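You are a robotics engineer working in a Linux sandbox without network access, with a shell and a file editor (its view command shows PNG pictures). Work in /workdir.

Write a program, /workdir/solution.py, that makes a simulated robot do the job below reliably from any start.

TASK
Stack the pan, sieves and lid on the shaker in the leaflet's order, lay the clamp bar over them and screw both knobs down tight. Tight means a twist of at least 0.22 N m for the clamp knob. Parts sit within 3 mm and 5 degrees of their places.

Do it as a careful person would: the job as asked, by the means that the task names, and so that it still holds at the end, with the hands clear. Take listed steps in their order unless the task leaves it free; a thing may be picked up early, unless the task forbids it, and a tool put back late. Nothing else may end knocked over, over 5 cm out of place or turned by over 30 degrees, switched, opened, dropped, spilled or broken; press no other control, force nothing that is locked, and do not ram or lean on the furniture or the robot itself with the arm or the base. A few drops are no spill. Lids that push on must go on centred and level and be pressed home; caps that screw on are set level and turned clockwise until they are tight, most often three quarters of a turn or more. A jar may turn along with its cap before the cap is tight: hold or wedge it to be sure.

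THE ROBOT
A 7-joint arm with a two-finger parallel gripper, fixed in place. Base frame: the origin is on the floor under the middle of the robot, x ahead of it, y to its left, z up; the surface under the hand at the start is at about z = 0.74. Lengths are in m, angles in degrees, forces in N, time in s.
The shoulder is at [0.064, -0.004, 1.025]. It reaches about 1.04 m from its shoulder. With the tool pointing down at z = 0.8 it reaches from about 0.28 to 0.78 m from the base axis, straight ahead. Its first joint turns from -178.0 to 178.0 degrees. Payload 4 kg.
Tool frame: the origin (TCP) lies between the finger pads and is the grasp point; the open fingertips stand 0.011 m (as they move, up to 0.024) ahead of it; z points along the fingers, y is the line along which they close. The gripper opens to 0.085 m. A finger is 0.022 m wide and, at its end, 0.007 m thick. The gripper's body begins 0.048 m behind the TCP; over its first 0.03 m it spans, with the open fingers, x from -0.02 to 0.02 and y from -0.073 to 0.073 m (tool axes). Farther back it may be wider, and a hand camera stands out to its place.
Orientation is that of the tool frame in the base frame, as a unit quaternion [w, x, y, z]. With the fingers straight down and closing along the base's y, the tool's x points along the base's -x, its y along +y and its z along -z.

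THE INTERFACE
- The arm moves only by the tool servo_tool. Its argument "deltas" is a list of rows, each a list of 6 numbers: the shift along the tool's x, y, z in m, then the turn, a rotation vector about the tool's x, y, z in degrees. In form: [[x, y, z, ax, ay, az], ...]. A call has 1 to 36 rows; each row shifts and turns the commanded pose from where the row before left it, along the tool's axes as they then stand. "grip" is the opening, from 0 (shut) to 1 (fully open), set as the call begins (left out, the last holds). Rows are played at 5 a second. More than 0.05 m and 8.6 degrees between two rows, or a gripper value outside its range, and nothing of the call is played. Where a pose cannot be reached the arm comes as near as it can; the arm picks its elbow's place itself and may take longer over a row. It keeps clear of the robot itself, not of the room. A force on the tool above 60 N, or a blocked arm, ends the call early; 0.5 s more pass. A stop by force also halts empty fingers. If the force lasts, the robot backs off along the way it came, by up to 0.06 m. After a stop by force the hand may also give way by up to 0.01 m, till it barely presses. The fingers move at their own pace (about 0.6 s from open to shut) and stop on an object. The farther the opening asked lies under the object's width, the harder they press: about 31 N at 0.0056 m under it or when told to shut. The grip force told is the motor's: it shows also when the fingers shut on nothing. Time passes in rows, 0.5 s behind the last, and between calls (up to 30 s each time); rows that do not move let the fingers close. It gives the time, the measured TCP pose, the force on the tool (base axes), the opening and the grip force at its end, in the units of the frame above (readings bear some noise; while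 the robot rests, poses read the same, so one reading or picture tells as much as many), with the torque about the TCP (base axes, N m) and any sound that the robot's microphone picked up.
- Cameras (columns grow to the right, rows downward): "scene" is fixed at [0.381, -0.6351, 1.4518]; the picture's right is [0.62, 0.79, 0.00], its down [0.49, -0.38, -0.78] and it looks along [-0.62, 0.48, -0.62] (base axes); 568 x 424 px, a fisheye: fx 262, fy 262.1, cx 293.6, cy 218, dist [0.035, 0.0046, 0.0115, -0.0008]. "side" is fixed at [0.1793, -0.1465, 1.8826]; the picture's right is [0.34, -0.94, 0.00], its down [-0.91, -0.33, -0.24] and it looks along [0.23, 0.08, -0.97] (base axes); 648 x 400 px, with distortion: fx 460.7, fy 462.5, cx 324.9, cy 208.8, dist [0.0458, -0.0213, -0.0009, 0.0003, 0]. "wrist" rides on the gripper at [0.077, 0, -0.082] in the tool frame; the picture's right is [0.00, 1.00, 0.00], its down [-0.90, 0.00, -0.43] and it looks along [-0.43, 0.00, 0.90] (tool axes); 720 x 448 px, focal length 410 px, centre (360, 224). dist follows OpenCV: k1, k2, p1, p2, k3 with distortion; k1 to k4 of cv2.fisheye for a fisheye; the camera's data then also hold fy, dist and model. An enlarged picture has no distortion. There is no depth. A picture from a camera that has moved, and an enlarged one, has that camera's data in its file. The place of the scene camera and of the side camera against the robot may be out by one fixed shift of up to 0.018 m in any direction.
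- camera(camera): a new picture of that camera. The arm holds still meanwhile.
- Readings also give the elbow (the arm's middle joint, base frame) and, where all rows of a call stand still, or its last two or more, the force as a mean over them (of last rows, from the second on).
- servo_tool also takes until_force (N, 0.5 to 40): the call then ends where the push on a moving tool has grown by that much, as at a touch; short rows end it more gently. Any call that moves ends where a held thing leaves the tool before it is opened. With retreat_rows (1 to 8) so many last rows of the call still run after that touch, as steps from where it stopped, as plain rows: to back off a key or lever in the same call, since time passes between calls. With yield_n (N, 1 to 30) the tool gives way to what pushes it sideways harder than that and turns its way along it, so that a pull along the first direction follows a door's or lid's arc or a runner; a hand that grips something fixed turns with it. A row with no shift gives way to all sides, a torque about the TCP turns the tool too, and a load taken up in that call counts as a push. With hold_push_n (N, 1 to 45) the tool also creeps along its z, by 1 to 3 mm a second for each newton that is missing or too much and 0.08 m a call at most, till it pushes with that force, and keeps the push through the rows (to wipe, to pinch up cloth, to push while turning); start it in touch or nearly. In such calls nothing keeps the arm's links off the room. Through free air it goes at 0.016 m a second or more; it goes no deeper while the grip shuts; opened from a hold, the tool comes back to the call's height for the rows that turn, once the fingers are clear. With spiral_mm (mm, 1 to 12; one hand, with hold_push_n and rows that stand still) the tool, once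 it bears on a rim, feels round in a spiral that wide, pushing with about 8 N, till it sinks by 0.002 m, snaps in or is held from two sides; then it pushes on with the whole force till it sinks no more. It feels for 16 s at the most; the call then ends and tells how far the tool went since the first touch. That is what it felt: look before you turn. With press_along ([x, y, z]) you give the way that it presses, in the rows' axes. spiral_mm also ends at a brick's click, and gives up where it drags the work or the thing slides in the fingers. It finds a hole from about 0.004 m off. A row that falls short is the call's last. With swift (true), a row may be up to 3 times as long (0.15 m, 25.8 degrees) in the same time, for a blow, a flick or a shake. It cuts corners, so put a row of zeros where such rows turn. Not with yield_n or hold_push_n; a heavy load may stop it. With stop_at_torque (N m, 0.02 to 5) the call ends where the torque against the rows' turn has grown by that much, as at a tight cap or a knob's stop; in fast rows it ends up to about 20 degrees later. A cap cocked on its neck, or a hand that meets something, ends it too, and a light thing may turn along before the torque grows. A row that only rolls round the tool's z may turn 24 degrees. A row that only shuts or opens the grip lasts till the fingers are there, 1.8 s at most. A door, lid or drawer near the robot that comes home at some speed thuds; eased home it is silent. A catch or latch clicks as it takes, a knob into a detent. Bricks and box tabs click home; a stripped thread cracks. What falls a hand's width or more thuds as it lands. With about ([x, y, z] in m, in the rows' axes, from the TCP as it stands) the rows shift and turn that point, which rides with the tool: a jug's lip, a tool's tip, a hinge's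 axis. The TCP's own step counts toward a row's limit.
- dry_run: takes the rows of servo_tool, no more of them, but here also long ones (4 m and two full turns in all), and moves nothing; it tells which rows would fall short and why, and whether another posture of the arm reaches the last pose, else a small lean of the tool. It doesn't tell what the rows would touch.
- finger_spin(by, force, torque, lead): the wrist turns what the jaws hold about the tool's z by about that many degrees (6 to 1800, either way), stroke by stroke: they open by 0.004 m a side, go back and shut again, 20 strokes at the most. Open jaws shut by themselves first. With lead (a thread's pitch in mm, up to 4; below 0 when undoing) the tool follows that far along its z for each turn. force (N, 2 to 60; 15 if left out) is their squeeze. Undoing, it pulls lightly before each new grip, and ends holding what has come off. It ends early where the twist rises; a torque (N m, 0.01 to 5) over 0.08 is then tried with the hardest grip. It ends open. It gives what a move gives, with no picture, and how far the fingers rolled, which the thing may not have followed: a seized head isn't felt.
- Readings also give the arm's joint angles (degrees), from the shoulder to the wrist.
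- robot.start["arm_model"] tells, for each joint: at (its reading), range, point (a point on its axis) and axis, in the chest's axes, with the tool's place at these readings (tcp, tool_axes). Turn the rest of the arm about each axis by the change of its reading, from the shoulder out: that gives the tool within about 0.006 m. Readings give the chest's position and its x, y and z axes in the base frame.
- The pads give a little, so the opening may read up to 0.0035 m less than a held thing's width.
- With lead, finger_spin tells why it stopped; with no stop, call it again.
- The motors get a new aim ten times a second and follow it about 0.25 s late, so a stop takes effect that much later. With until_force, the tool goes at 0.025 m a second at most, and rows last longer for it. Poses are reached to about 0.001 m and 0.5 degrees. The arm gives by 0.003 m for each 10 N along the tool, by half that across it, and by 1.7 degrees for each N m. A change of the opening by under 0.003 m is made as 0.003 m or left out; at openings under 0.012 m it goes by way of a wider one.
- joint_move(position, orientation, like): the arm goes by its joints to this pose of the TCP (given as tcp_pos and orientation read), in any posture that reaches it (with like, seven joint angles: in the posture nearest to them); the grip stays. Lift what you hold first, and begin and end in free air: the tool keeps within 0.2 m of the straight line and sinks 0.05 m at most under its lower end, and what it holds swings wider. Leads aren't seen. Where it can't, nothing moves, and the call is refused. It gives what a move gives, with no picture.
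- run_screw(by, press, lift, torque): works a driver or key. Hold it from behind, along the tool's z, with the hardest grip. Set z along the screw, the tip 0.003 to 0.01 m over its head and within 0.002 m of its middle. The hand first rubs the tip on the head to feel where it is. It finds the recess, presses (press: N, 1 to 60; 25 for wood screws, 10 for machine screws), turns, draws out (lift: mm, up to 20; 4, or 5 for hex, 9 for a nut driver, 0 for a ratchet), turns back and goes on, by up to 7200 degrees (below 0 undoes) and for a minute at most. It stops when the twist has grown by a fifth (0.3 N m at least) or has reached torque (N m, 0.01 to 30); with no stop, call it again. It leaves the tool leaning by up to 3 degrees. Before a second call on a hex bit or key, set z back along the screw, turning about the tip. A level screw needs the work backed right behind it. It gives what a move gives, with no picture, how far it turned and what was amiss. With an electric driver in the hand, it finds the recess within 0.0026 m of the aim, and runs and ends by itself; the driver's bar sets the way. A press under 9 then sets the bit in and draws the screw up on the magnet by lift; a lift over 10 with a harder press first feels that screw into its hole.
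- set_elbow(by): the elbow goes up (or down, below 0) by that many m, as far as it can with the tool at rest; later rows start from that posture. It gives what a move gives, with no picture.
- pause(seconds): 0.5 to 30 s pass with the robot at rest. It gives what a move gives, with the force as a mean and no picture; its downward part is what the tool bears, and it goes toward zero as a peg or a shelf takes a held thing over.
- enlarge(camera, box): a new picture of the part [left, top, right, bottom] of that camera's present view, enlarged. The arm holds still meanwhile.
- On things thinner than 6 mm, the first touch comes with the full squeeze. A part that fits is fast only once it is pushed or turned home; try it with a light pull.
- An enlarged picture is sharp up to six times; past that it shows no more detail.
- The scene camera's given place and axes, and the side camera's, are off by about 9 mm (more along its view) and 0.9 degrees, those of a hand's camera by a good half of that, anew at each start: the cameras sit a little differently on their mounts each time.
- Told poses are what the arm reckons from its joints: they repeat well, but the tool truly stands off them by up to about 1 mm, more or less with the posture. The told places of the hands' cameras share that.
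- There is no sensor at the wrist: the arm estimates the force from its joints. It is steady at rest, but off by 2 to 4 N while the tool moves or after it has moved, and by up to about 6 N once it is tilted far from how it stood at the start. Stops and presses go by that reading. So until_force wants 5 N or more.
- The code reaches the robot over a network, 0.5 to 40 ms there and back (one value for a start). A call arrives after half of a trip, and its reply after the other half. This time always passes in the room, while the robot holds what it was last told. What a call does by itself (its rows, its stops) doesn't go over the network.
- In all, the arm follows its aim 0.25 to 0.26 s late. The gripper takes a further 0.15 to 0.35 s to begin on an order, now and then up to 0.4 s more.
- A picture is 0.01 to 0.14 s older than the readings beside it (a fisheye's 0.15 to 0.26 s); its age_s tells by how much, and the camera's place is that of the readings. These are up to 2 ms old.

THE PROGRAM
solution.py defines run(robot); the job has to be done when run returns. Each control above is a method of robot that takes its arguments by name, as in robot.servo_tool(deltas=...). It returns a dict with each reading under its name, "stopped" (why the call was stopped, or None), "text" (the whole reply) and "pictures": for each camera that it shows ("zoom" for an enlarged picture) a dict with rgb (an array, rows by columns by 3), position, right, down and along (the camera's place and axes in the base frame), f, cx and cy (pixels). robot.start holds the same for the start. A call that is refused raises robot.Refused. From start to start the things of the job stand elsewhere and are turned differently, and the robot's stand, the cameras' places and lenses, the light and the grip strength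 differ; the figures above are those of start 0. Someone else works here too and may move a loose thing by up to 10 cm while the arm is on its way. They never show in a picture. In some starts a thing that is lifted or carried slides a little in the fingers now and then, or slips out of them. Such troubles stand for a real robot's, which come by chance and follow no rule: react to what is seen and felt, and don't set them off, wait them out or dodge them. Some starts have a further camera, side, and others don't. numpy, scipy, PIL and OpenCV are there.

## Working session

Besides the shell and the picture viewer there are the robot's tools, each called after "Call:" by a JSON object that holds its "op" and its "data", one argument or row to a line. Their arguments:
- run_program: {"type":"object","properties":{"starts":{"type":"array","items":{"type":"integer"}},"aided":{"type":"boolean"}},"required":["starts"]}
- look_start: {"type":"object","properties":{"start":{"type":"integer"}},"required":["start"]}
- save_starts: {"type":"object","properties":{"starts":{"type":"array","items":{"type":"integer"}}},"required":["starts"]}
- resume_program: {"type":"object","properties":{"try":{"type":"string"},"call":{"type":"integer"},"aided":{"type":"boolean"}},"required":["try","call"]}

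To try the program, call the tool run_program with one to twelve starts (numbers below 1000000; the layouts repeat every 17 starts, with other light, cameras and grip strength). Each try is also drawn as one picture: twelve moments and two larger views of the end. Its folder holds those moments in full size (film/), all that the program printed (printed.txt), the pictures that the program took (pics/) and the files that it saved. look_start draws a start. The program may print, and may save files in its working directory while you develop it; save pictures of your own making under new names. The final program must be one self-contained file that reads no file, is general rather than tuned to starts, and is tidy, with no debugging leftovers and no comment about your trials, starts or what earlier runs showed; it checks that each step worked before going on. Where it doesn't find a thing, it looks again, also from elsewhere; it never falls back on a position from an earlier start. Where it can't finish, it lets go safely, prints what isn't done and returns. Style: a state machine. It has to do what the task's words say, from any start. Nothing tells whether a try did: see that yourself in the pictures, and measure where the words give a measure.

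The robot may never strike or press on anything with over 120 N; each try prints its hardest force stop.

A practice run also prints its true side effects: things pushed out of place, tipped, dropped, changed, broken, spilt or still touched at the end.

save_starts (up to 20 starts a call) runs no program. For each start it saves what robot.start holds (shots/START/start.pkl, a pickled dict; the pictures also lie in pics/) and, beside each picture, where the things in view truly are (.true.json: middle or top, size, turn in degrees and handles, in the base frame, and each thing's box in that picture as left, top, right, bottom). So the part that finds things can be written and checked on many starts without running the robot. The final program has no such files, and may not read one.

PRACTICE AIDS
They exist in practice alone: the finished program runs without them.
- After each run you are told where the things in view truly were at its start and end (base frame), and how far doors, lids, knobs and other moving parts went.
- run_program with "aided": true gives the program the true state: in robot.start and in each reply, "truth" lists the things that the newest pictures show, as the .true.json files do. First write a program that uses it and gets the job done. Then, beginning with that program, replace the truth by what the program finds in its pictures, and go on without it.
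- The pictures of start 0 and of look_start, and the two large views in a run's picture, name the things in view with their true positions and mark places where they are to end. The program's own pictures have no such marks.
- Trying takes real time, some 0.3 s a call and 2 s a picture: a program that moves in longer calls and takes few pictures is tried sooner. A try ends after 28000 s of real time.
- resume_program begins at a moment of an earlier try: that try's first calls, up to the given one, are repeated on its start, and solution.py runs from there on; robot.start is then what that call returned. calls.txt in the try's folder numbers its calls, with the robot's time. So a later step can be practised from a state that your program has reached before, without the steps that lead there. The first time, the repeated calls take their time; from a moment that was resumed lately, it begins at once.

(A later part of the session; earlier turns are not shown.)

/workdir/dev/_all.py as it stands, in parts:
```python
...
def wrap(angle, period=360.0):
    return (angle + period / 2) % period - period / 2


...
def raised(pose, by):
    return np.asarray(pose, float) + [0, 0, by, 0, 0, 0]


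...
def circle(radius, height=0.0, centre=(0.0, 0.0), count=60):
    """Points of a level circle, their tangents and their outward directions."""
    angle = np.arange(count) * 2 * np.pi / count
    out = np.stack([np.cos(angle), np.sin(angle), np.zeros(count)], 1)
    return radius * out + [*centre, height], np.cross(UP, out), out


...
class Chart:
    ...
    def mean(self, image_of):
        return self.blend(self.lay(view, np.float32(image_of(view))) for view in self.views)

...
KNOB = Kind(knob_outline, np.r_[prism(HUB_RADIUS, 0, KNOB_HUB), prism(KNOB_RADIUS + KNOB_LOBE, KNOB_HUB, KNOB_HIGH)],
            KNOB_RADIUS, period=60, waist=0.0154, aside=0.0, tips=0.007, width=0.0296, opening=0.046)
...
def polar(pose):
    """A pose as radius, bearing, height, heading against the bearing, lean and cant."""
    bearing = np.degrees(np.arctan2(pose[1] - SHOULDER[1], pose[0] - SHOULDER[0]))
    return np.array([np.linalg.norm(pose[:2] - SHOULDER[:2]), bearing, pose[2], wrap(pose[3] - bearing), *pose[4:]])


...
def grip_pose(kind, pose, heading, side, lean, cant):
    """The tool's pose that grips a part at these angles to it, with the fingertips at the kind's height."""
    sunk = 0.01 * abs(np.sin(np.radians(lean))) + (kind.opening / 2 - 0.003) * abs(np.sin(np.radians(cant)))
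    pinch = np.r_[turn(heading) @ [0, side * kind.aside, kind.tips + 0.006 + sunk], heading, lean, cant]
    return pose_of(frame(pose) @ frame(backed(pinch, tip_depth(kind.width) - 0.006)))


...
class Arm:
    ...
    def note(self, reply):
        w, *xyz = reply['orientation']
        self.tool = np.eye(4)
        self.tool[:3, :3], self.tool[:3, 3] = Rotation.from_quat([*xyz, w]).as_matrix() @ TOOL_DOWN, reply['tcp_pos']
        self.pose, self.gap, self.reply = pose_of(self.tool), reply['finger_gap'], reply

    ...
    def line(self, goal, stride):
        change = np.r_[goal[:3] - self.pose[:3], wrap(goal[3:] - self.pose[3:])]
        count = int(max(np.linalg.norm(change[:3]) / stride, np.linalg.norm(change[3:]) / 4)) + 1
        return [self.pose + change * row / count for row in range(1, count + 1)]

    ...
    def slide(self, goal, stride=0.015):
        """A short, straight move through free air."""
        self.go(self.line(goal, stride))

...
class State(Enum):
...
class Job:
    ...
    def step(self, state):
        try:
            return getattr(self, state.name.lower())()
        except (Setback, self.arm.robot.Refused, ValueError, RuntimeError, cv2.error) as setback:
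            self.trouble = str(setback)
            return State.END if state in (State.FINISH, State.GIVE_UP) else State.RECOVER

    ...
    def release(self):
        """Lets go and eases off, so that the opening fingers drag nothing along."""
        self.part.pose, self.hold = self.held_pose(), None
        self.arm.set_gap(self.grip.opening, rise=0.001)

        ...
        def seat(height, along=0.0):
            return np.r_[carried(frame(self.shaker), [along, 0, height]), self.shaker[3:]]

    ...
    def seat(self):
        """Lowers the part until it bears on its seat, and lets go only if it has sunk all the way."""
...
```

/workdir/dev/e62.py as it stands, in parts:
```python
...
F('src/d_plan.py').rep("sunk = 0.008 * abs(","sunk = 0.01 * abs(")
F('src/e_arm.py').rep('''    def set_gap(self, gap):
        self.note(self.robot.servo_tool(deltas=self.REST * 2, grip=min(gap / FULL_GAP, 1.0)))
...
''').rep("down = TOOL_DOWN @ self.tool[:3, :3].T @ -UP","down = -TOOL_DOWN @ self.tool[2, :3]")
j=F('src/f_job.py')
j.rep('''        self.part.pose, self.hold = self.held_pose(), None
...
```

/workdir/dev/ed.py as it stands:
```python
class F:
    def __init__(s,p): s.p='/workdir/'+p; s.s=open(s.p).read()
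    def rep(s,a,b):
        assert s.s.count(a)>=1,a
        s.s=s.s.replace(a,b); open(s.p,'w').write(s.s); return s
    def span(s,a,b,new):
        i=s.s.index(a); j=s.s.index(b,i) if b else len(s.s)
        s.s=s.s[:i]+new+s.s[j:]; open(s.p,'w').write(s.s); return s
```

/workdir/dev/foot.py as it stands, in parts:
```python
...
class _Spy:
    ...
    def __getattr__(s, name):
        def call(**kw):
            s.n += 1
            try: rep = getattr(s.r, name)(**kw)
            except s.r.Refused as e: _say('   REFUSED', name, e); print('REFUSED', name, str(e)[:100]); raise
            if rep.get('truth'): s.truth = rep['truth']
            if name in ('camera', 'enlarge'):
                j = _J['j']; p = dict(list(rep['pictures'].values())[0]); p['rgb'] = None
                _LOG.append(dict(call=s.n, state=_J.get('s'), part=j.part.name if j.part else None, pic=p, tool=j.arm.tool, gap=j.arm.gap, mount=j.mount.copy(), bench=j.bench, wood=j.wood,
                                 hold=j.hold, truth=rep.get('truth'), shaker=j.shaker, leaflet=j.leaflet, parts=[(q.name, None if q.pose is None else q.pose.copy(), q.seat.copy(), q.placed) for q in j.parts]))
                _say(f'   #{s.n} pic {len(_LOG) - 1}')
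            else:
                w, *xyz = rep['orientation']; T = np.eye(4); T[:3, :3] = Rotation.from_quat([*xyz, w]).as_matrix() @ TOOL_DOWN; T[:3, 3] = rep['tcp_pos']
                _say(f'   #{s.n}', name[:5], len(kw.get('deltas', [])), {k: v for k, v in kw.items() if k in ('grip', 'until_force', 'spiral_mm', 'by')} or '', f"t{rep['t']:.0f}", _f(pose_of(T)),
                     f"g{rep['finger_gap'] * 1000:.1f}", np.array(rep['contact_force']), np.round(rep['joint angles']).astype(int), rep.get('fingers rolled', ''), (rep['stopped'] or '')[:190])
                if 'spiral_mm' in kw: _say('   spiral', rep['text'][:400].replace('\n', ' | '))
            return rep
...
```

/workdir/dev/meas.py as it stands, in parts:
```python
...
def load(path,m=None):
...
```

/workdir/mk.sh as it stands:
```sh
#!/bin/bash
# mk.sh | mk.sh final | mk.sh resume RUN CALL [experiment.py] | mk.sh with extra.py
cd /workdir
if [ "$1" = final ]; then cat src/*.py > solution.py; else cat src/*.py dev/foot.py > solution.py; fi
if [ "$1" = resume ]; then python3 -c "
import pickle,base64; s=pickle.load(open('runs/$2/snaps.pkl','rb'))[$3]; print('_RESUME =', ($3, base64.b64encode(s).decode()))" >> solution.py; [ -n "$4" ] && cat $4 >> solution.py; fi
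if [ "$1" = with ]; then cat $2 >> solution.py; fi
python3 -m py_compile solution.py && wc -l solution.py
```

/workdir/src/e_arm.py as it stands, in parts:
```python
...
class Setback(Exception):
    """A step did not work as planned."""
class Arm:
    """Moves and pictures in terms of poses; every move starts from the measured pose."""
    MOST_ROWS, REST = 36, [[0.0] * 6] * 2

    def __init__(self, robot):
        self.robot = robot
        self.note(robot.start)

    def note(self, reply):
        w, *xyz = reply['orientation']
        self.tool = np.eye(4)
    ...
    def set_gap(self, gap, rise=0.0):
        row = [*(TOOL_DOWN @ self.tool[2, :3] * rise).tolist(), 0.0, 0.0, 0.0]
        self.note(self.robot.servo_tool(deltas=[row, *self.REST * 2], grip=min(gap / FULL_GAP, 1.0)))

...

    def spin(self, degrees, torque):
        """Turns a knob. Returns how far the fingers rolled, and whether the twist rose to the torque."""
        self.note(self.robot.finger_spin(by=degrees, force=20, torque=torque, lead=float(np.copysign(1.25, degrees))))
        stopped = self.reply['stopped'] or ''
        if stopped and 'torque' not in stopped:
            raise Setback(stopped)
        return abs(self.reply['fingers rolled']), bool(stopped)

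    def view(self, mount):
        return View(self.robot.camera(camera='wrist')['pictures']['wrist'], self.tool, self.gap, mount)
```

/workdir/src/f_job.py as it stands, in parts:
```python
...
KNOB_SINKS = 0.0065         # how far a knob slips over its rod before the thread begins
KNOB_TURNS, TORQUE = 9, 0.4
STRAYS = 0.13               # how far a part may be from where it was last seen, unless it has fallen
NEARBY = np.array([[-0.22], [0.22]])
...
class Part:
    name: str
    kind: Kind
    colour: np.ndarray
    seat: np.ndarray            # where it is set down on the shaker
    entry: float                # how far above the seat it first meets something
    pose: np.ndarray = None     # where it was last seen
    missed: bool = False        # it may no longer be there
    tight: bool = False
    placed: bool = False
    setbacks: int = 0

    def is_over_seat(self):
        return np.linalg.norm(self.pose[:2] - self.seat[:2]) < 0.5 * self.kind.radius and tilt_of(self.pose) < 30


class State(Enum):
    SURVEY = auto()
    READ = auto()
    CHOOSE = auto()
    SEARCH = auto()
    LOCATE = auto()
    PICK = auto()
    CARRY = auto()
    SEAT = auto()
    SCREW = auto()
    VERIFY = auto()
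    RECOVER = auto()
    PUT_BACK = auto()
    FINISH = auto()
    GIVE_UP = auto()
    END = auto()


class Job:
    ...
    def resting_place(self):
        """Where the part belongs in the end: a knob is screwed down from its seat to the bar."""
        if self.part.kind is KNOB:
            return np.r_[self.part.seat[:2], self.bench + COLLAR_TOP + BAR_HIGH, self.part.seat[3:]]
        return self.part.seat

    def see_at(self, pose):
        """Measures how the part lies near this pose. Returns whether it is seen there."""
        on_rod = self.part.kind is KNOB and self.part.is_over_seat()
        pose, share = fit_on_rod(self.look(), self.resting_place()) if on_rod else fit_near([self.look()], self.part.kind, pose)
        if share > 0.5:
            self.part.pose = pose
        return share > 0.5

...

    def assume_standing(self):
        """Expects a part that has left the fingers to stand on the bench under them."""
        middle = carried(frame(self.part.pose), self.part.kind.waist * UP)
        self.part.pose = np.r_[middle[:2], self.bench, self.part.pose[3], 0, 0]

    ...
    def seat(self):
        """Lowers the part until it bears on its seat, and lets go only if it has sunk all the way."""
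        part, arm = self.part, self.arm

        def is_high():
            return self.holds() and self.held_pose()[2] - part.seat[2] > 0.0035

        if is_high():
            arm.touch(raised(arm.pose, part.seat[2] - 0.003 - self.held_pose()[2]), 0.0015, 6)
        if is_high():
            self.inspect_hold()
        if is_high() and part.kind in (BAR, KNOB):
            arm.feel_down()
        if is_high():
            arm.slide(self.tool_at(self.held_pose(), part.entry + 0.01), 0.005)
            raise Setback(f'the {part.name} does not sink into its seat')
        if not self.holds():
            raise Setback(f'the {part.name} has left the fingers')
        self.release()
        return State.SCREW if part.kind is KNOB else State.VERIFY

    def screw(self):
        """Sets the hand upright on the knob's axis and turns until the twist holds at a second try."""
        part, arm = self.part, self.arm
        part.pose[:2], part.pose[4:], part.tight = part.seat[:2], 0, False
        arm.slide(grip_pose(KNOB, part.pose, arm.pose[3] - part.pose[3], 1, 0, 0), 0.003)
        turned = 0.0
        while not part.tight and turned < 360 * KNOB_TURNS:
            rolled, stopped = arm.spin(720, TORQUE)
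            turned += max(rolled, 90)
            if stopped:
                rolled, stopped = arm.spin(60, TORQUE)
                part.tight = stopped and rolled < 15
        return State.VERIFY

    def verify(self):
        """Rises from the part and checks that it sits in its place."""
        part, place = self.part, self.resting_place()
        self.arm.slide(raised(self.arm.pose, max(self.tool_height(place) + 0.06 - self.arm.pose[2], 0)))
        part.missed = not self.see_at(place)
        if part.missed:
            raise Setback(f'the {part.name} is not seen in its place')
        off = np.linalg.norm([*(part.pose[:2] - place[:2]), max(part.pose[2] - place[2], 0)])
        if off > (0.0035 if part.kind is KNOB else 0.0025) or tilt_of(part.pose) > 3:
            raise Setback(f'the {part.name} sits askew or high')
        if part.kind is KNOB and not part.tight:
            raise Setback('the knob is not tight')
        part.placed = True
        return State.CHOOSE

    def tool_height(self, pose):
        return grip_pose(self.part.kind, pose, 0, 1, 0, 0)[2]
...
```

View /workdir/runs/026_start134/film.png

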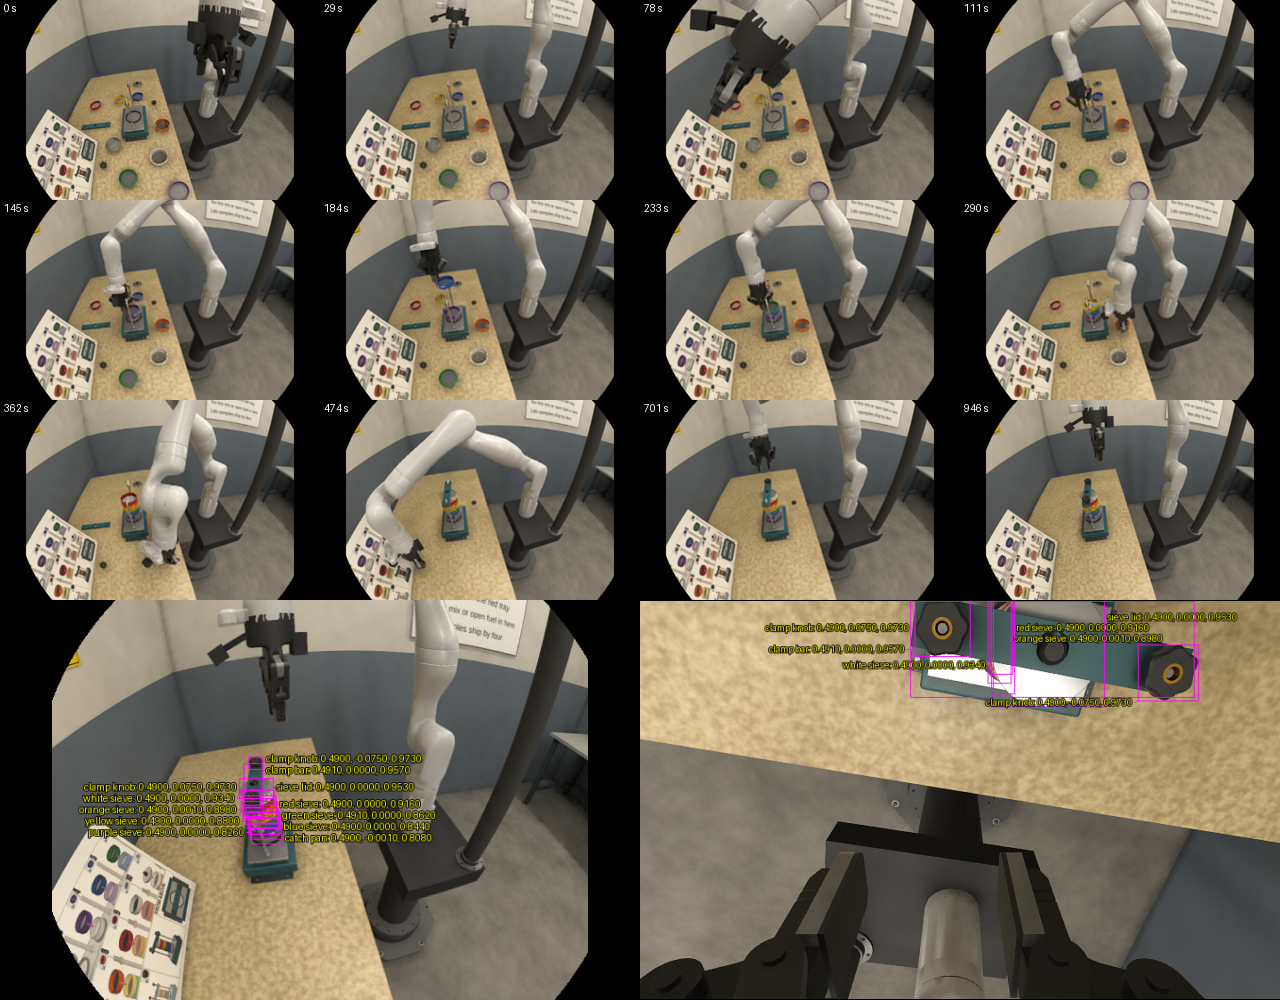

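```bash
cd /workdir; cat > dev/x_twist.py <<'E'
def _EXPERIMENT(j, state):
    arm = j.arm; r = arm.robot
    for p in j.parts[-2:]:
        p.placed = False; j.part = p
        j.step(State.LOCATE); j.step(State.PICK)
        def yaw():
            T = r.camera(camera='wrist')['truth']; return min((t for t in T if 'knob' in t['name']), key=lambda t: np.linalg.norm(t['centre'][:2] - p.seat[:2]))['yaw']
        t0 = r.pause(seconds=0.5)['torque'][2]; out = []
        for k in range(12):
            rep = r.servo_tool(deltas=[[0, 0, 0, 0, 0, 1.5]] + [[0] * 6] * 3); arm.note(rep)
            out.append(f"{arm.pose[3]:.1f}:{rep['torque'][2] - t0:.2f}:{yaw():.0f}")
            if abs(rep['torque'][2] - t0) > 0.6: break
        print(*out)
        j.release(); arm.slide(raised(arm.pose, 0.06)); p.placed = True
    return State.FINISH
E
./mk.sh resume 026_start134 286 dev/x_twist.py
```

```text
1743 solution.py
```

Call:
{"op": "resume_program", "data": {
  "try": "026_start134",
  "call": 286,
  "aided": true
}}

```text
start 134: the program ran to its end; ended at 990 s after 45 calls; force stops 0; side effects: none; picture: runs/028_start134/film.png
truly, at the start (base frame, m): catch pan middle [0.605, 0.136, 0.752], turned 54.0 degrees; purple sieve middle [0.341, 0.398, 0.752], turned 17.0 degrees; blue sieve middle [0.468, -0.235, 0.752], turned 43.0 degrees; green sieve middle [0.531, 0.313, 0.752], turned -114.0 degrees; yellow sieve middle [0.598, -0.234, 0.752], turned -86.0 degrees; orange sieve middle [0.342, 0.052, 0.752], turned 139.0 degrees; red sieve middle [0.778, -0.202, 0.752], turned -67.0 degrees; white sieve middle [0.391, 0.231, 0.752], turned 41.0 degrees; sieve lid middle [0.47, -0.42, 0.754], turned -12.0 degrees; clamp bar middle [0.738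, -0.013, 0.746], turned -180.0 degrees; clamp knob middle [0.363, -0.148, 0.75], turned 87.0 degrees; clamp knob middle [0.65, 0.242, 0.75], turned -85.0 degrees
truly, at the end (base frame, m): catch pan middle [0.49, -0.001, 0.808], turned -18.0 degrees; purple sieve middle [0.49, 0.0, 0.826], turned 48.0 degrees; blue sieve middle [0.49, 0.0, 0.844], turned 156.0 degrees; green sieve middle [0.491, 0.0, 0.862], turned 133.0 degrees; yellow sieve middle [0.49, 0.0, 0.88], turned 21.0 degrees; orange sieve middle [0.49, 0.001, 0.898], turned -171.0 degrees; red sieve middle [0.49, 0.0, 0.916], turned -74.0 degrees; white sieve middle [0.49, 0.0, 0.934], turned 39.0 degrees; sieve lid middle [0.49, 0.0, 0.953], turned 36.0 degrees; clamp bar middle [0.491, 0.0, 0.957], turned -90.0 degrees; clamp knob middle [0.49, 0.075, 0.973], turned 91.0 degrees; clamp knob middle [0.49, -0.075, 0.973], turned -173.0 degrees
6.4:0.93:-173
-15.9:-0.18:104 -17.6:0.12:103 -18.9:0.02:102 -20.3:-0.22:101 -21.7:0.14:99 -23.0:0.43:98 -24.7:-0.17:97 -25.8:0.24:96 -27.5:0.35:94 -29.0:0.29:93 -30.3:0.39:92 -31.9:0.49:91
```

```bash
cd /workdir; cat > dev/x_twist.py <<'E'
def _EXPERIMENT(j, state):
    arm = j.arm; r = arm.robot; D = []
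    for p in j.parts[-2:]:
        p.placed = False; j.part = p
        j.step(State.LOCATE); j.step(State.PICK)
        def yaw():
            T = r.camera(camera='wrist')['truth']; return min((t for t in T if 'knob' in t['name']), key=lambda t: np.linalg.norm(t['centre'][:2] - p.seat[:2]))['yaw']
        d = []
        for k, step in enumerate([-2] * 30 + [1.5] * 80):
            rep = r.servo_tool(deltas=[[0, 0, 0, 0, 0, step]] + [[0] * 6] * 3); arm.note(rep)
            d.append((step, arm.pose[3], rep['torque'][2], yaw() if k % 5 == 0 else np.nan, rep['finger_gap'], *rep['contact_force']))
            if rep.get('sound') or 'crack' in rep['text']: print(k, rep['text'][-200:])
        D.append(d)
        j.release(); arm.slide(raised(arm.pose, 0.06)); p.placed = True
    _pk.dump(D, open('twist.pkl', 'wb')); print(rep['text'][:900])
    return State.FINISH
E
./mk.sh resume 026_start134 286 dev/x_twist.py
```

```text
1744 solution.py
```

Call:
{"op": "resume_program", "data": {
  "try": "026_start134",
  "call": 286,
  "aided": true
}}

```text
start 134: the program ran to its end; ended at 1269 s after 281 calls; force stops 0; side effects: none; picture: runs/029_start134/film.png
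truly, at the start (base frame, m): catch pan middle [0.605, 0.136, 0.752], turned 54.0 degrees; purple sieve middle [0.341, 0.398, 0.752], turned 17.0 degrees; blue sieve middle [0.468, -0.235, 0.752], turned 43.0 degrees; green sieve middle [0.531, 0.313, 0.752], turned -114.0 degrees; yellow sieve middle [0.598, -0.234, 0.752], turned -86.0 degrees; orange sieve middle [0.342, 0.052, 0.752], turned 139.0 degrees; red sieve middle [0.778, -0.202, 0.752], turned -67.0 degrees; white sieve middle [0.391, 0.231, 0.752], turned 41.0 degrees; sieve lid middle [0.47, -0.42, 0.754], turned -12.0 degrees; clamp bar middle [0.738, -0.013, 0.746], turned -180.0 degrees; clamp knob middle [0.363, -0.148, 0.75], turned 87.0 degrees; clamp knob middle [0.65, 0.242, 0.75], turned -85.0 degrees
truly, at the end (base frame, m): catch pan middle [0.49, -0.001, 0.808], turned -18.0 degrees; purple sieve middle [0.49, 0.0, 0.826], turned 48.0 degrees; blue sieve middle [0.49, 0.0, 0.844], turned 156.0 degrees; green sieve middle [0.491, 0.0, 0.862], turned 133.0 degrees; yellow sieve middle [0.49, 0.0, 0.88], turned 21.0 degrees; orange sieve middle [0.49, 0.001, 0.898], turned -171.0 degrees; red sieve middle [0.49, 0.0, 0.916], turned -74.0 degrees; white sieve middle [0.49, 0.0, 0.934], turned 39.0 degrees; sieve lid middle [0.49, 0.0, 0.953], turned 36.0 degrees; clamp bar middle [0.491, 0.0, 0.957], turned -90.0 degrees; clamp knob middle [0.49, 0.075, 0.973], turned 84.0 degrees; clamp knob middle [0.49, -0.075, 0.973], turned 180.0 degrees
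t: 1257.3
tcp_pos: [0.4893, 0.0752, 0.9935]
orientation: [0.0, 0.798, -0.602, -0.003]
contact_force: [-2.6, -1.3, -1.3]
mean force: [-1.62, -1.32, -1.3]
torque: [0.12, -0.33, 0.13]
finger_gap: 0.0336
grip_force: 36.5
joint angles: [33.8, 21.8, 34.2, 92.6, -13.1, 69.8, -71.0]
elbow: [0.1962, 0.083, 1.414]
joints allow a turn about the tool's z of: [150.0, -320.0]
chest position: [0.0, -0.0001, 1.0248]
chest axes: [[1.0, 0.0, 0.0], [0.0, 1.0, 0.0], [0.0, 0.0, 1.0]]
```

```bash
cd /workdir/dev; cat > t63.py <<'E'
import pickle,numpy as np,cv2,glob,sys
D=pickle.load(open(sorted(glob.glob('/workdir/runs/*/twist.pkl'))[-1],'rb'))
ims=[]
for d in D:
    d=np.array(d); im=np.full((400,1000,3),255,'u1'); h0=d[0,1]+d[0,0]
    X=lambda h:int(500-(h-h0)*7); Y=lambda t:int(250-t*120)
    for t in (-1,-.5,0,.22,.5,1,1.5): cv2.line(im,(0,Y(t)),(1000,Y(t)),(200,200,200)); cv2.putText(im,str(t),(0,Y(t)),0,.4,(0,0,0))
    for a in range(-60,61,20): cv2.line(im,(X(h0-a),0),(X(h0-a),400),(200,200,200)); cv2.putText(im,str(a),(X(h0-a),395),0,.4,(0,0,0))
    for s,h,t,y,*_ in d:
        cv2.circle(im,(X(h),Y(t)),3,(255,0,0) if s<0 else (0,0,255),-1)
    print([(round(h-h0),int(y),round(g*1000,1)) for s,h,t,y,g,*_ in d if y==y]); ims.append(im)
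cv2.imwrite('/workdir/v/a.png',np.vstack(ims))
E
python3 t63.py
```

```text
[(2, -172, np.float64(29.6)), (12, -162, np.float64(29.6)), (22, -152, np.float64(29.6)), (33, -141, np.float64(29.6)), (43, -131, np.float64(29.6)), (53, -121, np.float64(29.6)), (59, -114, np.float64(29.6)), (52, -122, np.float64(29.6)), (44, -129, np.float64(29.6)), (37, -136, np.float64(29.3)), (30, -144, np.float64(29.3)), (22, -151, np.float64(29.6)), (15, -158, np.float64(29.6)), (7, -165, np.float64(29.6)), (0, -172, np.float64(30.0)), (-7, -176, np.float64(30.4)), (-15, -178, np.float64(31.9)), (-22, -180, np.float64(32.9)), (-30, 179, np.float64(33.6)), (-38, 179, np.float64(34.0)), (-46, 179, np.float64(33.6)), (-53, 179, np.float64(32.5))]
[(2, 107, np.float64(29.6)), (12, 117, np.float64(29.6)), (22, 127, np.float64(29.6)), (32, 137, np.float64(29.6)), (42, 147, np.float64(29.6)), (52, 157, np.float64(29.6)), (59, 164, np.float64(29.6)), (52, 157, np.float64(29.6)), (44, 149, np.float64(29.6)), (36, 141, np.float64(29.6)), (29, 134, np.float64(29.6)), (21, 126, np.float64(29.6)), (14, 119, np.float64(29.3)), (6, 112, np.float64(29.6)), (-1, 105, np.float64(29.6)), (-8, 99, np.float64(29.6)), (-15, 92, np.float64(30.0)), (-22, 88, np.float64(30.8)), (-30, 86, np.float64(31.9)), (-38, 85, np.float64(33.3)), (-46, 84, np.float64(33.6)), (-53, 84, np.float64(34.0))]
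```

View /workdir/v/a.png

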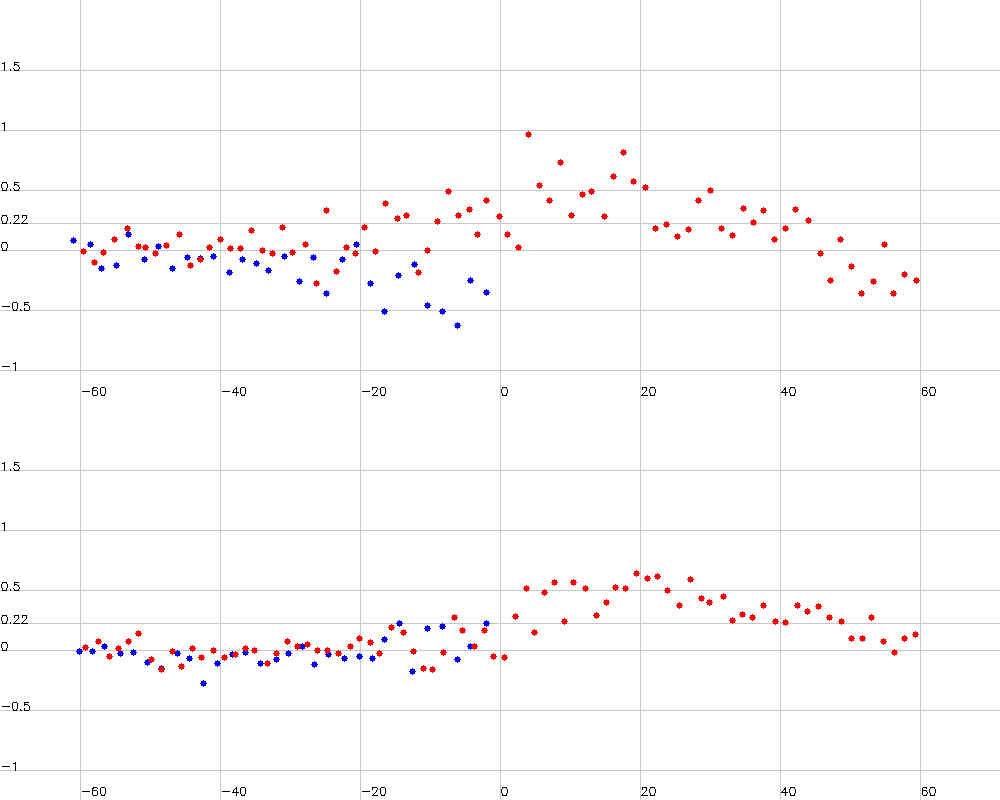

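```bash
cd /workdir; grep -h "finge" runs/016_*/out.txt runs/02[56]_*/out.txt | awk '{ if ($0 ~ /by.: 720/ && $0 ~ /twist/) n++; if ($0 ~ /by.: 60/) m++; if ($0 ~ /by.: 720/) k++} END {print n, m, k}'; grep -h "by': 60" runs/016_*/out.txt runs/02[56]_*/out.txt | sed 's/.*\] \([0-9.]*\) \(.\{0,10\}\).*/\1 \2/' | sort | uniq -c; cd dev; cat > e65.py <<'E'
from ed import F
a=F('src/e_arm.py')
a.span("    def spin(self, degrees, torque):","    def view(",'''    def spin(self, degrees, torque):
        """Screws on what is between the fingers. Returns whether the twist rose to the torque."""
        self.note(self.robot.finger_spin(by=degrees, force=20, torque=torque, lead=THREAD_PITCH))
        stopped = self.reply['stopped'] or ''
        if stopped and 'torque' not in stopped:
            raise Setback(stopped)
        return bool(stopped)

    def roll(self, degrees):
        """Turns the hand clockwise about its own axis."""
        self.note(self.robot.servo_tool(deltas=[[0.0] * 5 + [degrees], *self.REST * 2]))

''').rep("MOST_ROWS, REST = 36, [[0.0] * 6] * 2","MOST_ROWS, REST, LEAD_MM = 36, [[0.0] * 6] * 2, 1.25").rep("lead=THREAD_PITCH","lead=self.LEAD_MM")
j=F('src/f_job.py')
j.rep("KNOB_TURNS, TORQUE = 9, 0.4\n","SPINS, TORQUE = 8, 0.4      # runs of two turns that a knob may take, and the twist that ends one\nPRIED = 0.0009              # a knob's lobes force the shut pads so far apart only at twice the twist that is asked\n")
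j.rep("    SCREW = auto()\n","    SCREW = auto()\n    TIGHTEN = auto()\n")
j.rep("    tight: bool = False\n","    spins: int = 0\n    tight: bool = False\n")
j.span("        self.release()\n        return State.SCREW","    def verify",'''        self.release()
        part.spins, part.tight = 0, False
        return State.SCREW if part.kind is KNOB else State.VERIFY

    def screw(self):
        """Runs the knob down its rod until the twist rises."""
        part, arm = self.part, self.arm
        self.centre_on_knob(arm.pose[3])
        while part.spins < SPINS:
            part.spins += 1
            if arm.spin(720, TORQUE):
                return State.TIGHTEN
        raise Setback('the knob does not come to a stop')

    def tighten(self):
        """Turns the knob on by its flats until it pries the pads apart: the arm's sense of twist is too coarse."""
        part, arm = self.part, self.arm
        if not self.see_at(self.resting_place()):
            raise Setback('the knob is not seen on its rod')
        aim = polar(arm.pose)[1] + 30
        self.centre_on_knob(aim + wrap(part.pose[3] - aim, KNOB.period))
        arm.set_gap(0.0)
        least = arm.gap
        for _ in range(30):
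            arm.roll(3.0)
            least = min(least, arm.gap)
            part.tight = abs(least - KNOB.width) < PRIED < arm.gap - least
            if part.tight:
                break
        arm.set_gap(KNOB.opening)
        return State.VERIFY if part.tight else State.SCREW

''')
j.rep('''    def assume_standing(self):''','''    def centre_on_knob(self, heading):
        """Sets the open hand upright round the knob on its rod."""
        self.arm.slide(grip_pose(KNOB, np.r_[self.part.seat[:2], self.part.pose[2], heading, 0, 0], 0, 1, 0, 0), 0.003)

    def assume_standing(self):''')
F('dev/foot.py').rep("""np.array(rep['contact_force']), np.round""","""np.array(rep['contact_force']), *([f"T{rep['torque'][2]:.2f} F{rep['grip_force']}"] if _J.get('s') == 'TIGHTEN' else []), np.round""")
E
python3 e65.py; cd ..; grep -n -E "^SCREW|^SEAT knob" -A1 runs/026_start134/out.txt | cut -c1-80; cat > dev/x_more.py <<'E'
def _HOOK(j, state):
    """After each knob: how much further it goes until the fingers cam over."""
    if state is State.CHOOSE and j.part is not None and j.part.kind is KNOB and j.part.placed:
        p = j.part; arm = j.arm; r = arm.robot
        def yaw():
            T = r.camera(camera='wrist')['truth']; return min((t for t in T if 'knob' in t['name']), key=lambda t: np.linalg.norm(t['centre'][:2] - p.seat[:2]))['yaw']
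        y0 = yaw(); aim = polar(arm.pose)[1] + 30; j.centre_on_knob(aim + wrap(p.pose[3] - aim, 60)); arm.set_gap(0); F = arm.reply['grip_force']; back, forth = [], []
        for k in range(24): arm.roll(-2.0); back.append(-arm.reply['torque'][2])
        for k in range(38): arm.roll(2.0); forth.append(arm.reply['torque'][2])
        print('grip', F, 'further', wrap(y0 - yaw()), 'undo', np.reshape(back, (-1, 4)).mean(1).round(2).tolist(), 'redo', np.reshape(forth[:36], (-1, 4)).mean(1).round(2).tolist())
        arm.set_gap(KNOB.opening); arm.slide(raised(arm.pose, 0.06))
E
python3 - <<'E'
import pickle
s=pickle.load(open('/workdir/runs/026_start134/snaps.pkl','rb')); print([(c,pickle.loads(v)[0]) for c,v in s.items() if c>225])
E
```

```text
57 57 219
      2 0.0 the twist 
     48 1.0 the twist 
      1 10.0 the twist 
      1 11.0 the twist 
      3 60.0 
      2 7.0 the twist 
387:SEAT knob
388-   #252 servo 11 {'until_force': 6} t490 [ 489.2  -74.3 1001.5  -11.8    0.2
--
391:SCREW knob
392-   #254 servo 3  t493 [ 489.1  -75.2 1000.   -11.8    0.2    0.1] g46.4 [-2.
--
425:SEAT knob
426-   #277 servo 11 {'until_force': 6} t730 [ 489.3   75.6 1000.4   11.9    0.8
--
429:SCREW knob
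430-   #279 servo 3  t732 [ 489.3   75.4 1000.1   11.9    0.2   -0.1] g46.4 [-1.
[(231, 'SEAT'), (233, 'VERIFY'), (235, 'CHOOSE'), (238, 'PICK'), (243, 'CARRY'), (251, 'SEAT'), (253, 'SCREW'), (259, 'VERIFY'), (261, 'CHOOSE'), (264, 'PICK'), (269, 'CARRY'), (276, 'SEAT'), (278, 'SCREW'), (284, 'VERIFY'), (286, 'CHOOSE')]
```

```bash
cd /workdir; ./mk.sh resume 026_start134 253 dev/x_more.py
```

```text
1765 solution.py
```

Call:
{"op": "resume_program", "data": {
  "try": "026_start134",
  "call": 253,
  "aided": true
}}

```text
start 134: the program ran to its end; ended at 1241 s after 242 calls; force stops 0; side effects: none; picture: runs/030_start134/film.png
truly, at the start (base frame, m): catch pan middle [0.605, 0.136, 0.752], turned 54.0 degrees; purple sieve middle [0.341, 0.398, 0.752], turned 17.0 degrees; blue sieve middle [0.468, -0.235, 0.752], turned 43.0 degrees; green sieve middle [0.531, 0.313, 0.752], turned -114.0 degrees; yellow sieve middle [0.598, -0.234, 0.752], turned -86.0 degrees; orange sieve middle [0.342, 0.052, 0.752], turned 139.0 degrees; red sieve middle [0.778, -0.202, 0.752], turned -67.0 degrees; white sieve middle [0.391, 0.231, 0.752], turned 41.0 degrees; sieve lid middle [0.47, -0.42, 0.754], turned -12.0 degrees; clamp bar middle [0.738, -0.013, 0.746], turned -180.0 degrees; clamp knob middle [0.363, -0.148, 0.75], turned 87.0 degrees; clamp knob middle [0.65, 0.242, 0.75], turned -85.0 degrees
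truly, at the end (base frame, m): catch pan middle [0.49, -0.001, 0.808], turned -18.0 degrees; purple sieve middle [0.49, 0.0, 0.826], turned 48.0 degrees; blue sieve middle [0.49, 0.0, 0.844], turned 156.0 degrees; green sieve middle [0.491, 0.0, 0.862], turned 133.0 degrees; yellow sieve middle [0.49, 0.0, 0.88], turned 21.0 degrees; orange sieve middle [0.49, 0.001, 0.898], turned -171.0 degrees; red sieve middle [0.49, 0.0, 0.916], turned -74.0 degrees; white sieve middle [0.49, 0.0, 0.934], turned 39.0 degrees; sieve lid middle [0.49, 0.0, 0.953], turned 36.0 degrees; clamp bar middle [0.491, 0.0, 0.957], turned -90.0 degrees; clamp knob middle [0.49, 0.075, 0.973], turned 85.0 degrees; clamp knob middle [0.49, -0.075, 0.973], turned -180.0 degrees
grip 36.6 further 2.0 undo [0.54, 0.53, 0.34, 0.12, 0.03, 0.03] redo [-0.01, -0.11, 0.02, 0.15, 0.47, 0.36, 0.52, 0.34, 0.34]
#367 TIGHTEN knob - the arm fell short
#369 VERIFY knob - the arm fell short
#371 VERIFY knob - the arm fell short
#373 VERIFY knob - the arm fell short
#375 VERIFY knob - the arm fell short
#379 CHOOSE knob - the arm cannot rise
#383 CHOOSE knob - the arm cannot rise
#387 CHOOSE knob - the arm cannot rise
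#391 CHOOSE knob - the arm cannot rise
#394 CHOOSE knob - the arm cannot rise
#397 CHOOSE knob - the arm cannot rise
#400 CHOOSE knob - the arm cannot rise
grip 36.5 further 2.0 undo [0.46, 0.12, 0.28, 0.18, 0.1, 0.05] redo [-0.02, 0.05, -0.12, 0.04, 0.18, 0.27, 0.31, 0.39, 0.52]
```

```bash
cd /workdir; d=$(ls -d runs/* | tail -1); awk '/^SCREW|^TIGHTEN|^VERIFY/{p=1} /^CHOOSE/{p=0} p' $d/out.txt | cut -c1-150 | sed 's/\[ *-\?[0-9]\+ \+-\?[0-9]\+ .*\]//' | awk '!/servo 5  t/ || ++c<30' | head -70
```

```text
SCREW knob
   #254 servo 3  t493 [ 488.4  -74.9 1000.3  -11.8    0.2    0.1] g46.4 [-2.5 -1.1  0.7]   
   #255 finge 0 {'by': 720} t545 [489.5 -74.  998.  168.6   0.4   0.6] g44.5 [-1.1 -0.5  1. ]  720.0 
   #256 finge 0 {'by': 720} t606 [489.4 -74.2 995.5 168.6   0.4   0.7] g44.5 [-1.4 -0.5 -0.5]  720.0 
   #257 finge 0 {'by': 720} t667 [488.5 -74.2 992.9 168.8   0.6  -0.2] g44.5 [-1.6  0.4 -1.6]  720.0 
   #258 finge 0 {'by': 720} t688 [489.2 -74.4 992.9 -36.4  -0.7  -0.2] g44.5 [-0.8 -1.3 -0.3]  11.0 the twist at the wris
TIGHTEN knob
   #259 pic 0
  seated knob [ 0.8 -0.  -1.4 35.4  0.   0. ] 0.82
   #260 servo 17  t693 [489.2 -74.5 992.6  23.5  -0.    0. ] g44.5 [-1.7 -0.8 -0.3] T0.13 F0.1   
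   #261 servo 5 {'grip': 0.0} t695 [489.3 -74.7 992.7  23.5  -0.    0. ] g29.3 [-0.7 -0.3 -0.6] T0.28 F36.8   
   #262 servo 5  t696 [489.3 -74.7 992.6  20.6   0.    0.1] g29.6 [-1.5  0.1 -0.8] T0.44 F37.0   
   #263 servo 5  t698 [489.3 -74.7 992.6  17.9  -0.1   0.1] g29.6 [-1.8 -2.1  0. ] T-0.06 F37.0   
   #264 servo 5  t700 [489.3 -74.7 992.6  14.8  -0.1   0.1] g29.6 [-2.2 -0.8  0.4] T0.55 F36.6   
   #265 servo 5  t701 [489.3 -74.7 992.5  11.9  -0.1   0.1] g29.6 [-2.  -2.  -1.4] T0.00 F36.7   
   #266 servo 5  t703 [489.3 -74.6 992.4   9.1  -0.1   0. ] g29.6 [-1.1 -2.4 -0.7] T0.12 F37.1   
   #267 servo 5  t704 [489.1 -74.3 992.2   6.4  -0.1   0. ] g29.6 [-0.9 -1.6  0.1] T0.82 F36.7   
   #268 servo 5  t706 [489.1 -74.3 992.3   3.3  -0.2   0. ] g30.0 [-1.1 -1.2 -0.4] T0.72 F36.9   
   #269 servo 5  t708 [489.1 -74.3 992.4   0.5  -0.   -0.1] g30.0 [-1.7 -2.1 -0.4] T0.84 F36.5   
   #270 servo 5  t709 [489.3 -74.3 992.4  -2.7   0.1   0. ] g30.8 [-1.4 -1.2 -0.1] T0.56 F36.9   
   #271 servo 5 {'grip': 0.5411764705882353} t712 [489.3 -74.3 992.5  -3.7   0.1   0. ] g46.7 [-1.  -0.9 -0.9] T0.08 F0.1   
VERIFY knob
   #272 servo 7  t714 [ 489.   -74.  1054.6   -3.7    0.1    0. ] g46.7 [-1.6 -1.3 -0.8]   
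   #273 pic 1
  seated knob [ 0.9  0.3 -0.6 14.1  0.   0. ] 0.79
  verify err knob [ 0.9  0.3 -0.6 14.1  0.   0. ]
SCREW knob
   #361 servo 3  t854 [ 488.8   75.5 1000.7   11.6    0.1    0.2] g46.4 [-1.8 -0.3  0.2]   
   #362 finge 0 {'by': 720} t905 [ 488.3   75.5  997.1 -168.1    0.6    0.1] g44.5 [-1.3 -0.8  0.5]  720.0 
   #363 finge 0 {'by': 720} t966 [ 488.3   75.8  995.  -168.2    0.6    0.1] g44.5 [-0.7 -1.  -0.2]  720.0 
   #364 finge 0 {'by': 720} t1028 [ 489.    75.6  993.1 -167.8    0.7    0. ] g44.5 [-1.9 -1.2 -0.4]  720.0 
   #365 finge 0 {'by': 720} t1040 [489.1  75.2 993.1 169.4   0.8  -0.2] g44.5 [-1.6 -1.2 -0.7]  11.0 the twist at 
TIGHTEN knob
   #366 pic 8
  seated knob [ -0.1  -0.3  -1.2 -23.3   0.    0. ] 0.81
   #367 servo 33  t1043 [488.4  74.5 992.9 131.    0.2  -0.3] g44.5 [-2.2 -0.4 -0.1] T-0.03 F0.0   
  !! the arm fell short
RECOVER knob
   #368 servo 5 {'grip': 0.5411764705882353} t1045 [488.3  74.5 993.  131.    0.4  -0.3] g44.5 [-2.2 -0.3 -0.1]   
VERIFY knob
   #369 servo 7  t1046 [ 487.3   73.1 1003.8  130.9    0.2   -0.3] g44.5 [-2.1 -1.1 -1.2]   
  !! the arm fell short
  verify err knob [ -0.1  -0.3  -1.2 -23.3   0.    0. ]
RECOVER knob
   #370 servo 5 {'grip': 0.5411764705882353} t1047 [ 487.3   73.2 1003.7  130.9    0.2   -0.3] g44.5 [-2.1 -1.  -1.2] [  51   69  121   93  -65  118 -
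VERIFY knob
   #371 servo 6  t1048 [ 485.5   71.9 1015.5  131.3    0.4   -0.4] g44.5 [-2.7 -0.7 -2.3]   
  !! the arm fell short
  verify err knob [ -0.1  -0.3  -1.2 -23.3   0.    0. ]
RECOVER knob
   #372 servo 5 {'grip': 0.5411764705882353} t1050 [ 485.5   71.8 1015.3  131.3    0.3   -0.4] g44.5 [-2.7 -0.8 -2.2] [  51   67  121   92  -63  118 -
VERIFY knob
   #373 servo 5  t1050 [ 484.3   70.2 1028.4  131.8   -0.1   -0.7] g44.5 [-1.6 -1.1 -0.4]   
  !! the arm fell short
  verify err knob [ -0.1  -0.3  -1.2 -23.3   0.    0. ]
RECOVER knob
   #374 servo 5 {'grip': 0.5411764705882353} t1052 [ 484.3   70.2 1028.2  131.8   -0.1   -0.7] g44.5 [-1.6 -1.  -0.3] [  51   65  121   91  -62  118 -
VERIFY knob
   #375 servo 4  t1053 [ 483.7   69.  1034.8  131.8   -0.    -0.8] g44.5 [-1.1 -1.1 -0.7]   
  !! the arm fell short
  verify err knob [ -0.1  -0.3  -1.2 -23.3   0.    0. ]
RECOVER knob
   #376 servo 5 {'grip': 0.5411764705882353} t1054 [ 483.6   68.9 1034.6  131.8   -0.    -0.8] g44.5 [-1.1 -1.  -0.7] [  52   64  121   90  -61  118 -
SCREW knob
   #411 servo 3  t1101 [488.7  75.1 994.2  49.2  -0.2   0.1] g46.4 [-1.4 -0.4  0.4]   
   #412 finge 0 {'by': 720} t1114 [488.9  75.2 994.4  39.2  -0.3   0.2] g44.5 [-0.9 -1.2 -0.6]  7.0 the twist at the wrist rose 
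TIGHTEN knob
   #413 pic 10
  seated knob [  0.5   0.1  -1.  -33.4   0.    0. ] 0.8
   #414 servo 3  t1115 [488.7  75.2 993.2  38.6  -0.1  -0.2] g44.5 [-1.2 -0.5 -0.7] T-0.08 F0.1   
```

```bash
cd /workdir/dev; cat > e66.py <<'E'
from ed import F
a=F('src/e_arm.py')
a.rep('''        self.note(self.robot.servo_tool(deltas=[[0.0] * 5 + [degrees], *self.REST * 2]))
''','''        count = int(abs(degrees) / 12) + 1
        self.note(self.robot.servo_tool(deltas=[[0.0] * 5 + [float(degrees) / count]] * count + self.REST * 2))
''')
j=F('src/f_job.py')
j.rep('''        aim = polar(arm.pose)[1] + 30
        self.centre_on_knob(aim + wrap(part.pose[3] - aim, KNOB.period))
''','''        arm.roll(arm.reply['joint angles'][6] - 30)
        self.centre_on_knob(arm.pose[3] + wrap(part.pose[3] - arm.pose[3], KNOB.period))
''')
E
python3 e66.py; cd ..; grep -n -A19 "def tighten" src/f_job.py; ./mk.sh resume 026_start134 253 dev/x_more.py
```

```text
394:    def tighten(self):
395-        """Turns the knob on by its flats until it pries the pads apart: the arm's sense of twist is too coarse."""
396-        part, arm = self.part, self.arm
397-        if not self.see_at(self.resting_place()):
398-            raise Setback('the knob is not seen on its rod')
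399-        arm.roll(arm.reply['joint angles'][6] - 30)
400-        self.centre_on_knob(arm.pose[3] + wrap(part.pose[3] - arm.pose[3], KNOB.period))
401-        arm.set_gap(0.0)
402-        least = arm.gap
403-        for _ in range(30):
404-            arm.roll(3.0)
405-            least = min(least, arm.gap)
406-            part.tight = abs(least - KNOB.width) < PRIED < arm.gap - least
407-            if part.tight:
408-                break
409-        arm.set_gap(KNOB.opening)
410-        return State.VERIFY if part.tight else State.SCREW
411-
412-    def verify(self):
413-        """Rises from the part and checks that it sits in its place."""
1766 solution.py
```

Call:
{"op": "resume_program", "data": {
  "try": "026_start134",
  "call": 253,
  "aided": true
}}

```text
start 134: the program ran to its end; ended at 1170 s after 191 calls; force stops 0; side effects: none; picture: runs/031_start134/film.png
truly, at the start (base frame, m): catch pan middle [0.605, 0.136, 0.752], turned 54.0 degrees; purple sieve middle [0.341, 0.398, 0.752], turned 17.0 degrees; blue sieve middle [0.468, -0.235, 0.752], turned 43.0 degrees; green sieve middle [0.531, 0.313, 0.752], turned -114.0 degrees; yellow sieve middle [0.598, -0.234, 0.752], turned -86.0 degrees; orange sieve middle [0.342, 0.052, 0.752], turned 139.0 degrees; red sieve middle [0.778, -0.202, 0.752], turned -67.0 degrees; white sieve middle [0.391, 0.231, 0.752], turned 41.0 degrees; sieve lid middle [0.47, -0.42, 0.754], turned -12.0 degrees; clamp bar middle [0.738, -0.013, 0.746], turned -180.0 degrees; clamp knob middle [0.363, -0.148, 0.75], turned 87.0 degrees; clamp knob middle [0.65, 0.242, 0.75], turned -85.0 degrees
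truly, at the end (base frame, m): catch pan middle [0.49, -0.001, 0.808], turned -18.0 degrees; purple sieve middle [0.49, 0.0, 0.826], turned 48.0 degrees; blue sieve middle [0.49, 0.0, 0.844], turned 156.0 degrees; green sieve middle [0.491, 0.0, 0.862], turned 133.0 degrees; yellow sieve middle [0.49, 0.0, 0.88], turned 21.0 degrees; orange sieve middle [0.49, 0.001, 0.898], turned -171.0 degrees; red sieve middle [0.49, 0.0, 0.916], turned -74.0 degrees; white sieve middle [0.49, 0.0, 0.934], turned 39.0 degrees; sieve lid middle [0.49, 0.0, 0.953], turned 36.0 degrees; clamp bar middle [0.491, 0.0, 0.957], turned -90.0 degrees; clamp knob middle [0.49, 0.075, 0.973], turned 85.0 degrees; clamp knob middle [0.49, -0.075, 0.973], turned 180.0 degrees
grip 36.7 further 3.0 undo [0.56, 0.53, 0.22, 0.1, 0.09, 0.06] redo [0.08, 0.02, 0.11, 0.03, 0.38, 0.37, 0.47, 0.44, 0.35]
grip 36.8 further 2.0 undo [0.24, 0.44, 0.34, 0.16, 0.03, 0.03] redo [0.01, 0.03, -0.03, 0.24, 0.19, 0.63, 0.62, 0.46, 0.28]
```

```bash
cd /workdir; d=$(ls -d runs/* | tail -1); awk '/^TIGHTEN/{p=1} /^VERIFY/{p=0} p' $d/out.txt | cut -c1-170 | head -50
```

```text
TIGHTEN knob
   #259 pic 0
  seated knob [ 0.8 -0.  -1.4 23.9  0.   0. ] 0.81
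   #260 servo 9  t691 [489.6 -75.2 991.9   9.8  -1.    0.8] g44.5 [-2.3 -0.7  0.6] T0.00 F0.1 [-1 21 13 91 -5 70 25]  
   #261 servo 3  t692 [488.3 -74.6 993.4  12.    0.3   0.3] g44.5 [-0.9 -1.5 -0.2] T0.16 F0.1 [-1 20 13 93 -5 68 27]  
   #262 servo 5 {'grip': 0.0} t694 [488.3 -74.5 993.5  11.9   0.3   0.2] g29.3 [-1.8 -1.1  0.4] T0.22 F36.4 [-1 20 13 92 -5 68 27]  
   #263 servo 5  t695 [488.4 -74.5 993.4   9.8   0.2   0.2] g29.6 [-0.7 -1.8  0.3] T0.17 F36.4 [-1 20 13 92 -5 68 25]  
   #264 servo 5  t697 [488.4 -74.5 993.3   6.9   0.2   0.2] g29.6 [-1.4 -2.6  0.3] T0.56 F37.1 [ 0 20 14 93 -5 68 22]  
   #265 servo 5  t698 [488.4 -74.4 993.2   3.9   0.4   0.2] g30.0 [-2.2 -2.2 -0.2] T0.26 F36.9 [ 0 20 14 93 -5 68 19]  
   #266 servo 5  t700 [488.3 -74.4 993.1   1.1   0.3   0.1] g30.0 [-2.2 -2.3 -0.3] T0.29 F36.5 [ 1 20 15 93 -6 68 17]  
   #267 servo 5  t701 [488.4 -74.4 993.   -1.9   0.3   0.1] g30.8 [-1.2 -0.3 -0.5] T0.75 F36.2 [ 1 20 15 93 -6 68 14]  
   #268 servo 5 {'grip': 0.5411764705882353} t703 [488.4 -74.4 993.   -3.    0.5   0.1] g46.7 [-1.2 -0.3  0.2] T-0.05 F0.1 [ 1 20 16 93 -6 68 13]  
TIGHTEN knob
   #361 pic 7
  seated knob [  0.4  -0.1  -1.5 -32.7   0.    0. ] 0.8
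   #362 servo 9  t1042 [490.   75.4 992.9  31.2  -0.8   0.2] g44.5 [-1.5 -0.6  0.3] T-0.06 F0.0 [19 21 13 91 -5 69 26]  
   #363 servo 5  t1044 [488.5  74.7 992.9  39.    0.1   0.1] g44.5 [-1.2 -0.3 -1.3] T-0.07 F0.2 [18 20 11 92 -4 68 33]  
   #364 servo 5 {'grip': 0.0} t1046 [488.5  74.6 993.   39.2   0.1   0.1] g29.6 [-0.2 -0.7 -1.1] T-0.30 F36.1 [18 20 11 92 -4 68 33]  
   #365 servo 5  t1047 [488.6  74.7 993.   36.8   0.    0.1] g29.6 [ 0.  -1.2 -1.1] T0.52 F36.6 [18 20 11 92 -4 68 31]  
   #366 servo 5  t1048 [488.5  74.7 992.9  33.8   0.1   0.1] g29.6 [-1.1 -2.1 -0.8] T0.08 F36.6 [18 20 12 92 -4 68 28]  
   #367 servo 5  t1050 [488.5  74.7 992.8  31.    0.    0.1] g29.6 [-1.  -0.7 -0.2] T0.34 F37.3 [19 20 12 92 -5 68 26]  
   #368 servo 5  t1052 [488.5  74.8 992.7  28.2   0.    0.1] g30.0 [-1.8 -1.  -0.1] T0.11 F36.7 [19 20 13 92 -5 68 23]  
   #369 servo 5  t1053 [488.4  74.8 992.7  25.3   0.    0.1] g30.0 [-1.2 -1.2  0.3] T0.29 F36.2 [20 20 14 92 -5 68 20]  
   #370 servo 5  t1054 [488.6  74.9 992.6  22.3   0.1   0.1] g30.8 [-0.6 -1.5 -0.4] T0.89 F36.6 [20 20 14 92 -5 68 18]  
   #371 servo 5 {'grip': 0.5411764705882353} t1056 [488.6  74.9 992.6  21.2   0.1  -0. ] g45.6 [-2.1 -1.8 -0.6] T0.02 F0.1 [20 20 14 92 -5 68 17]  
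```

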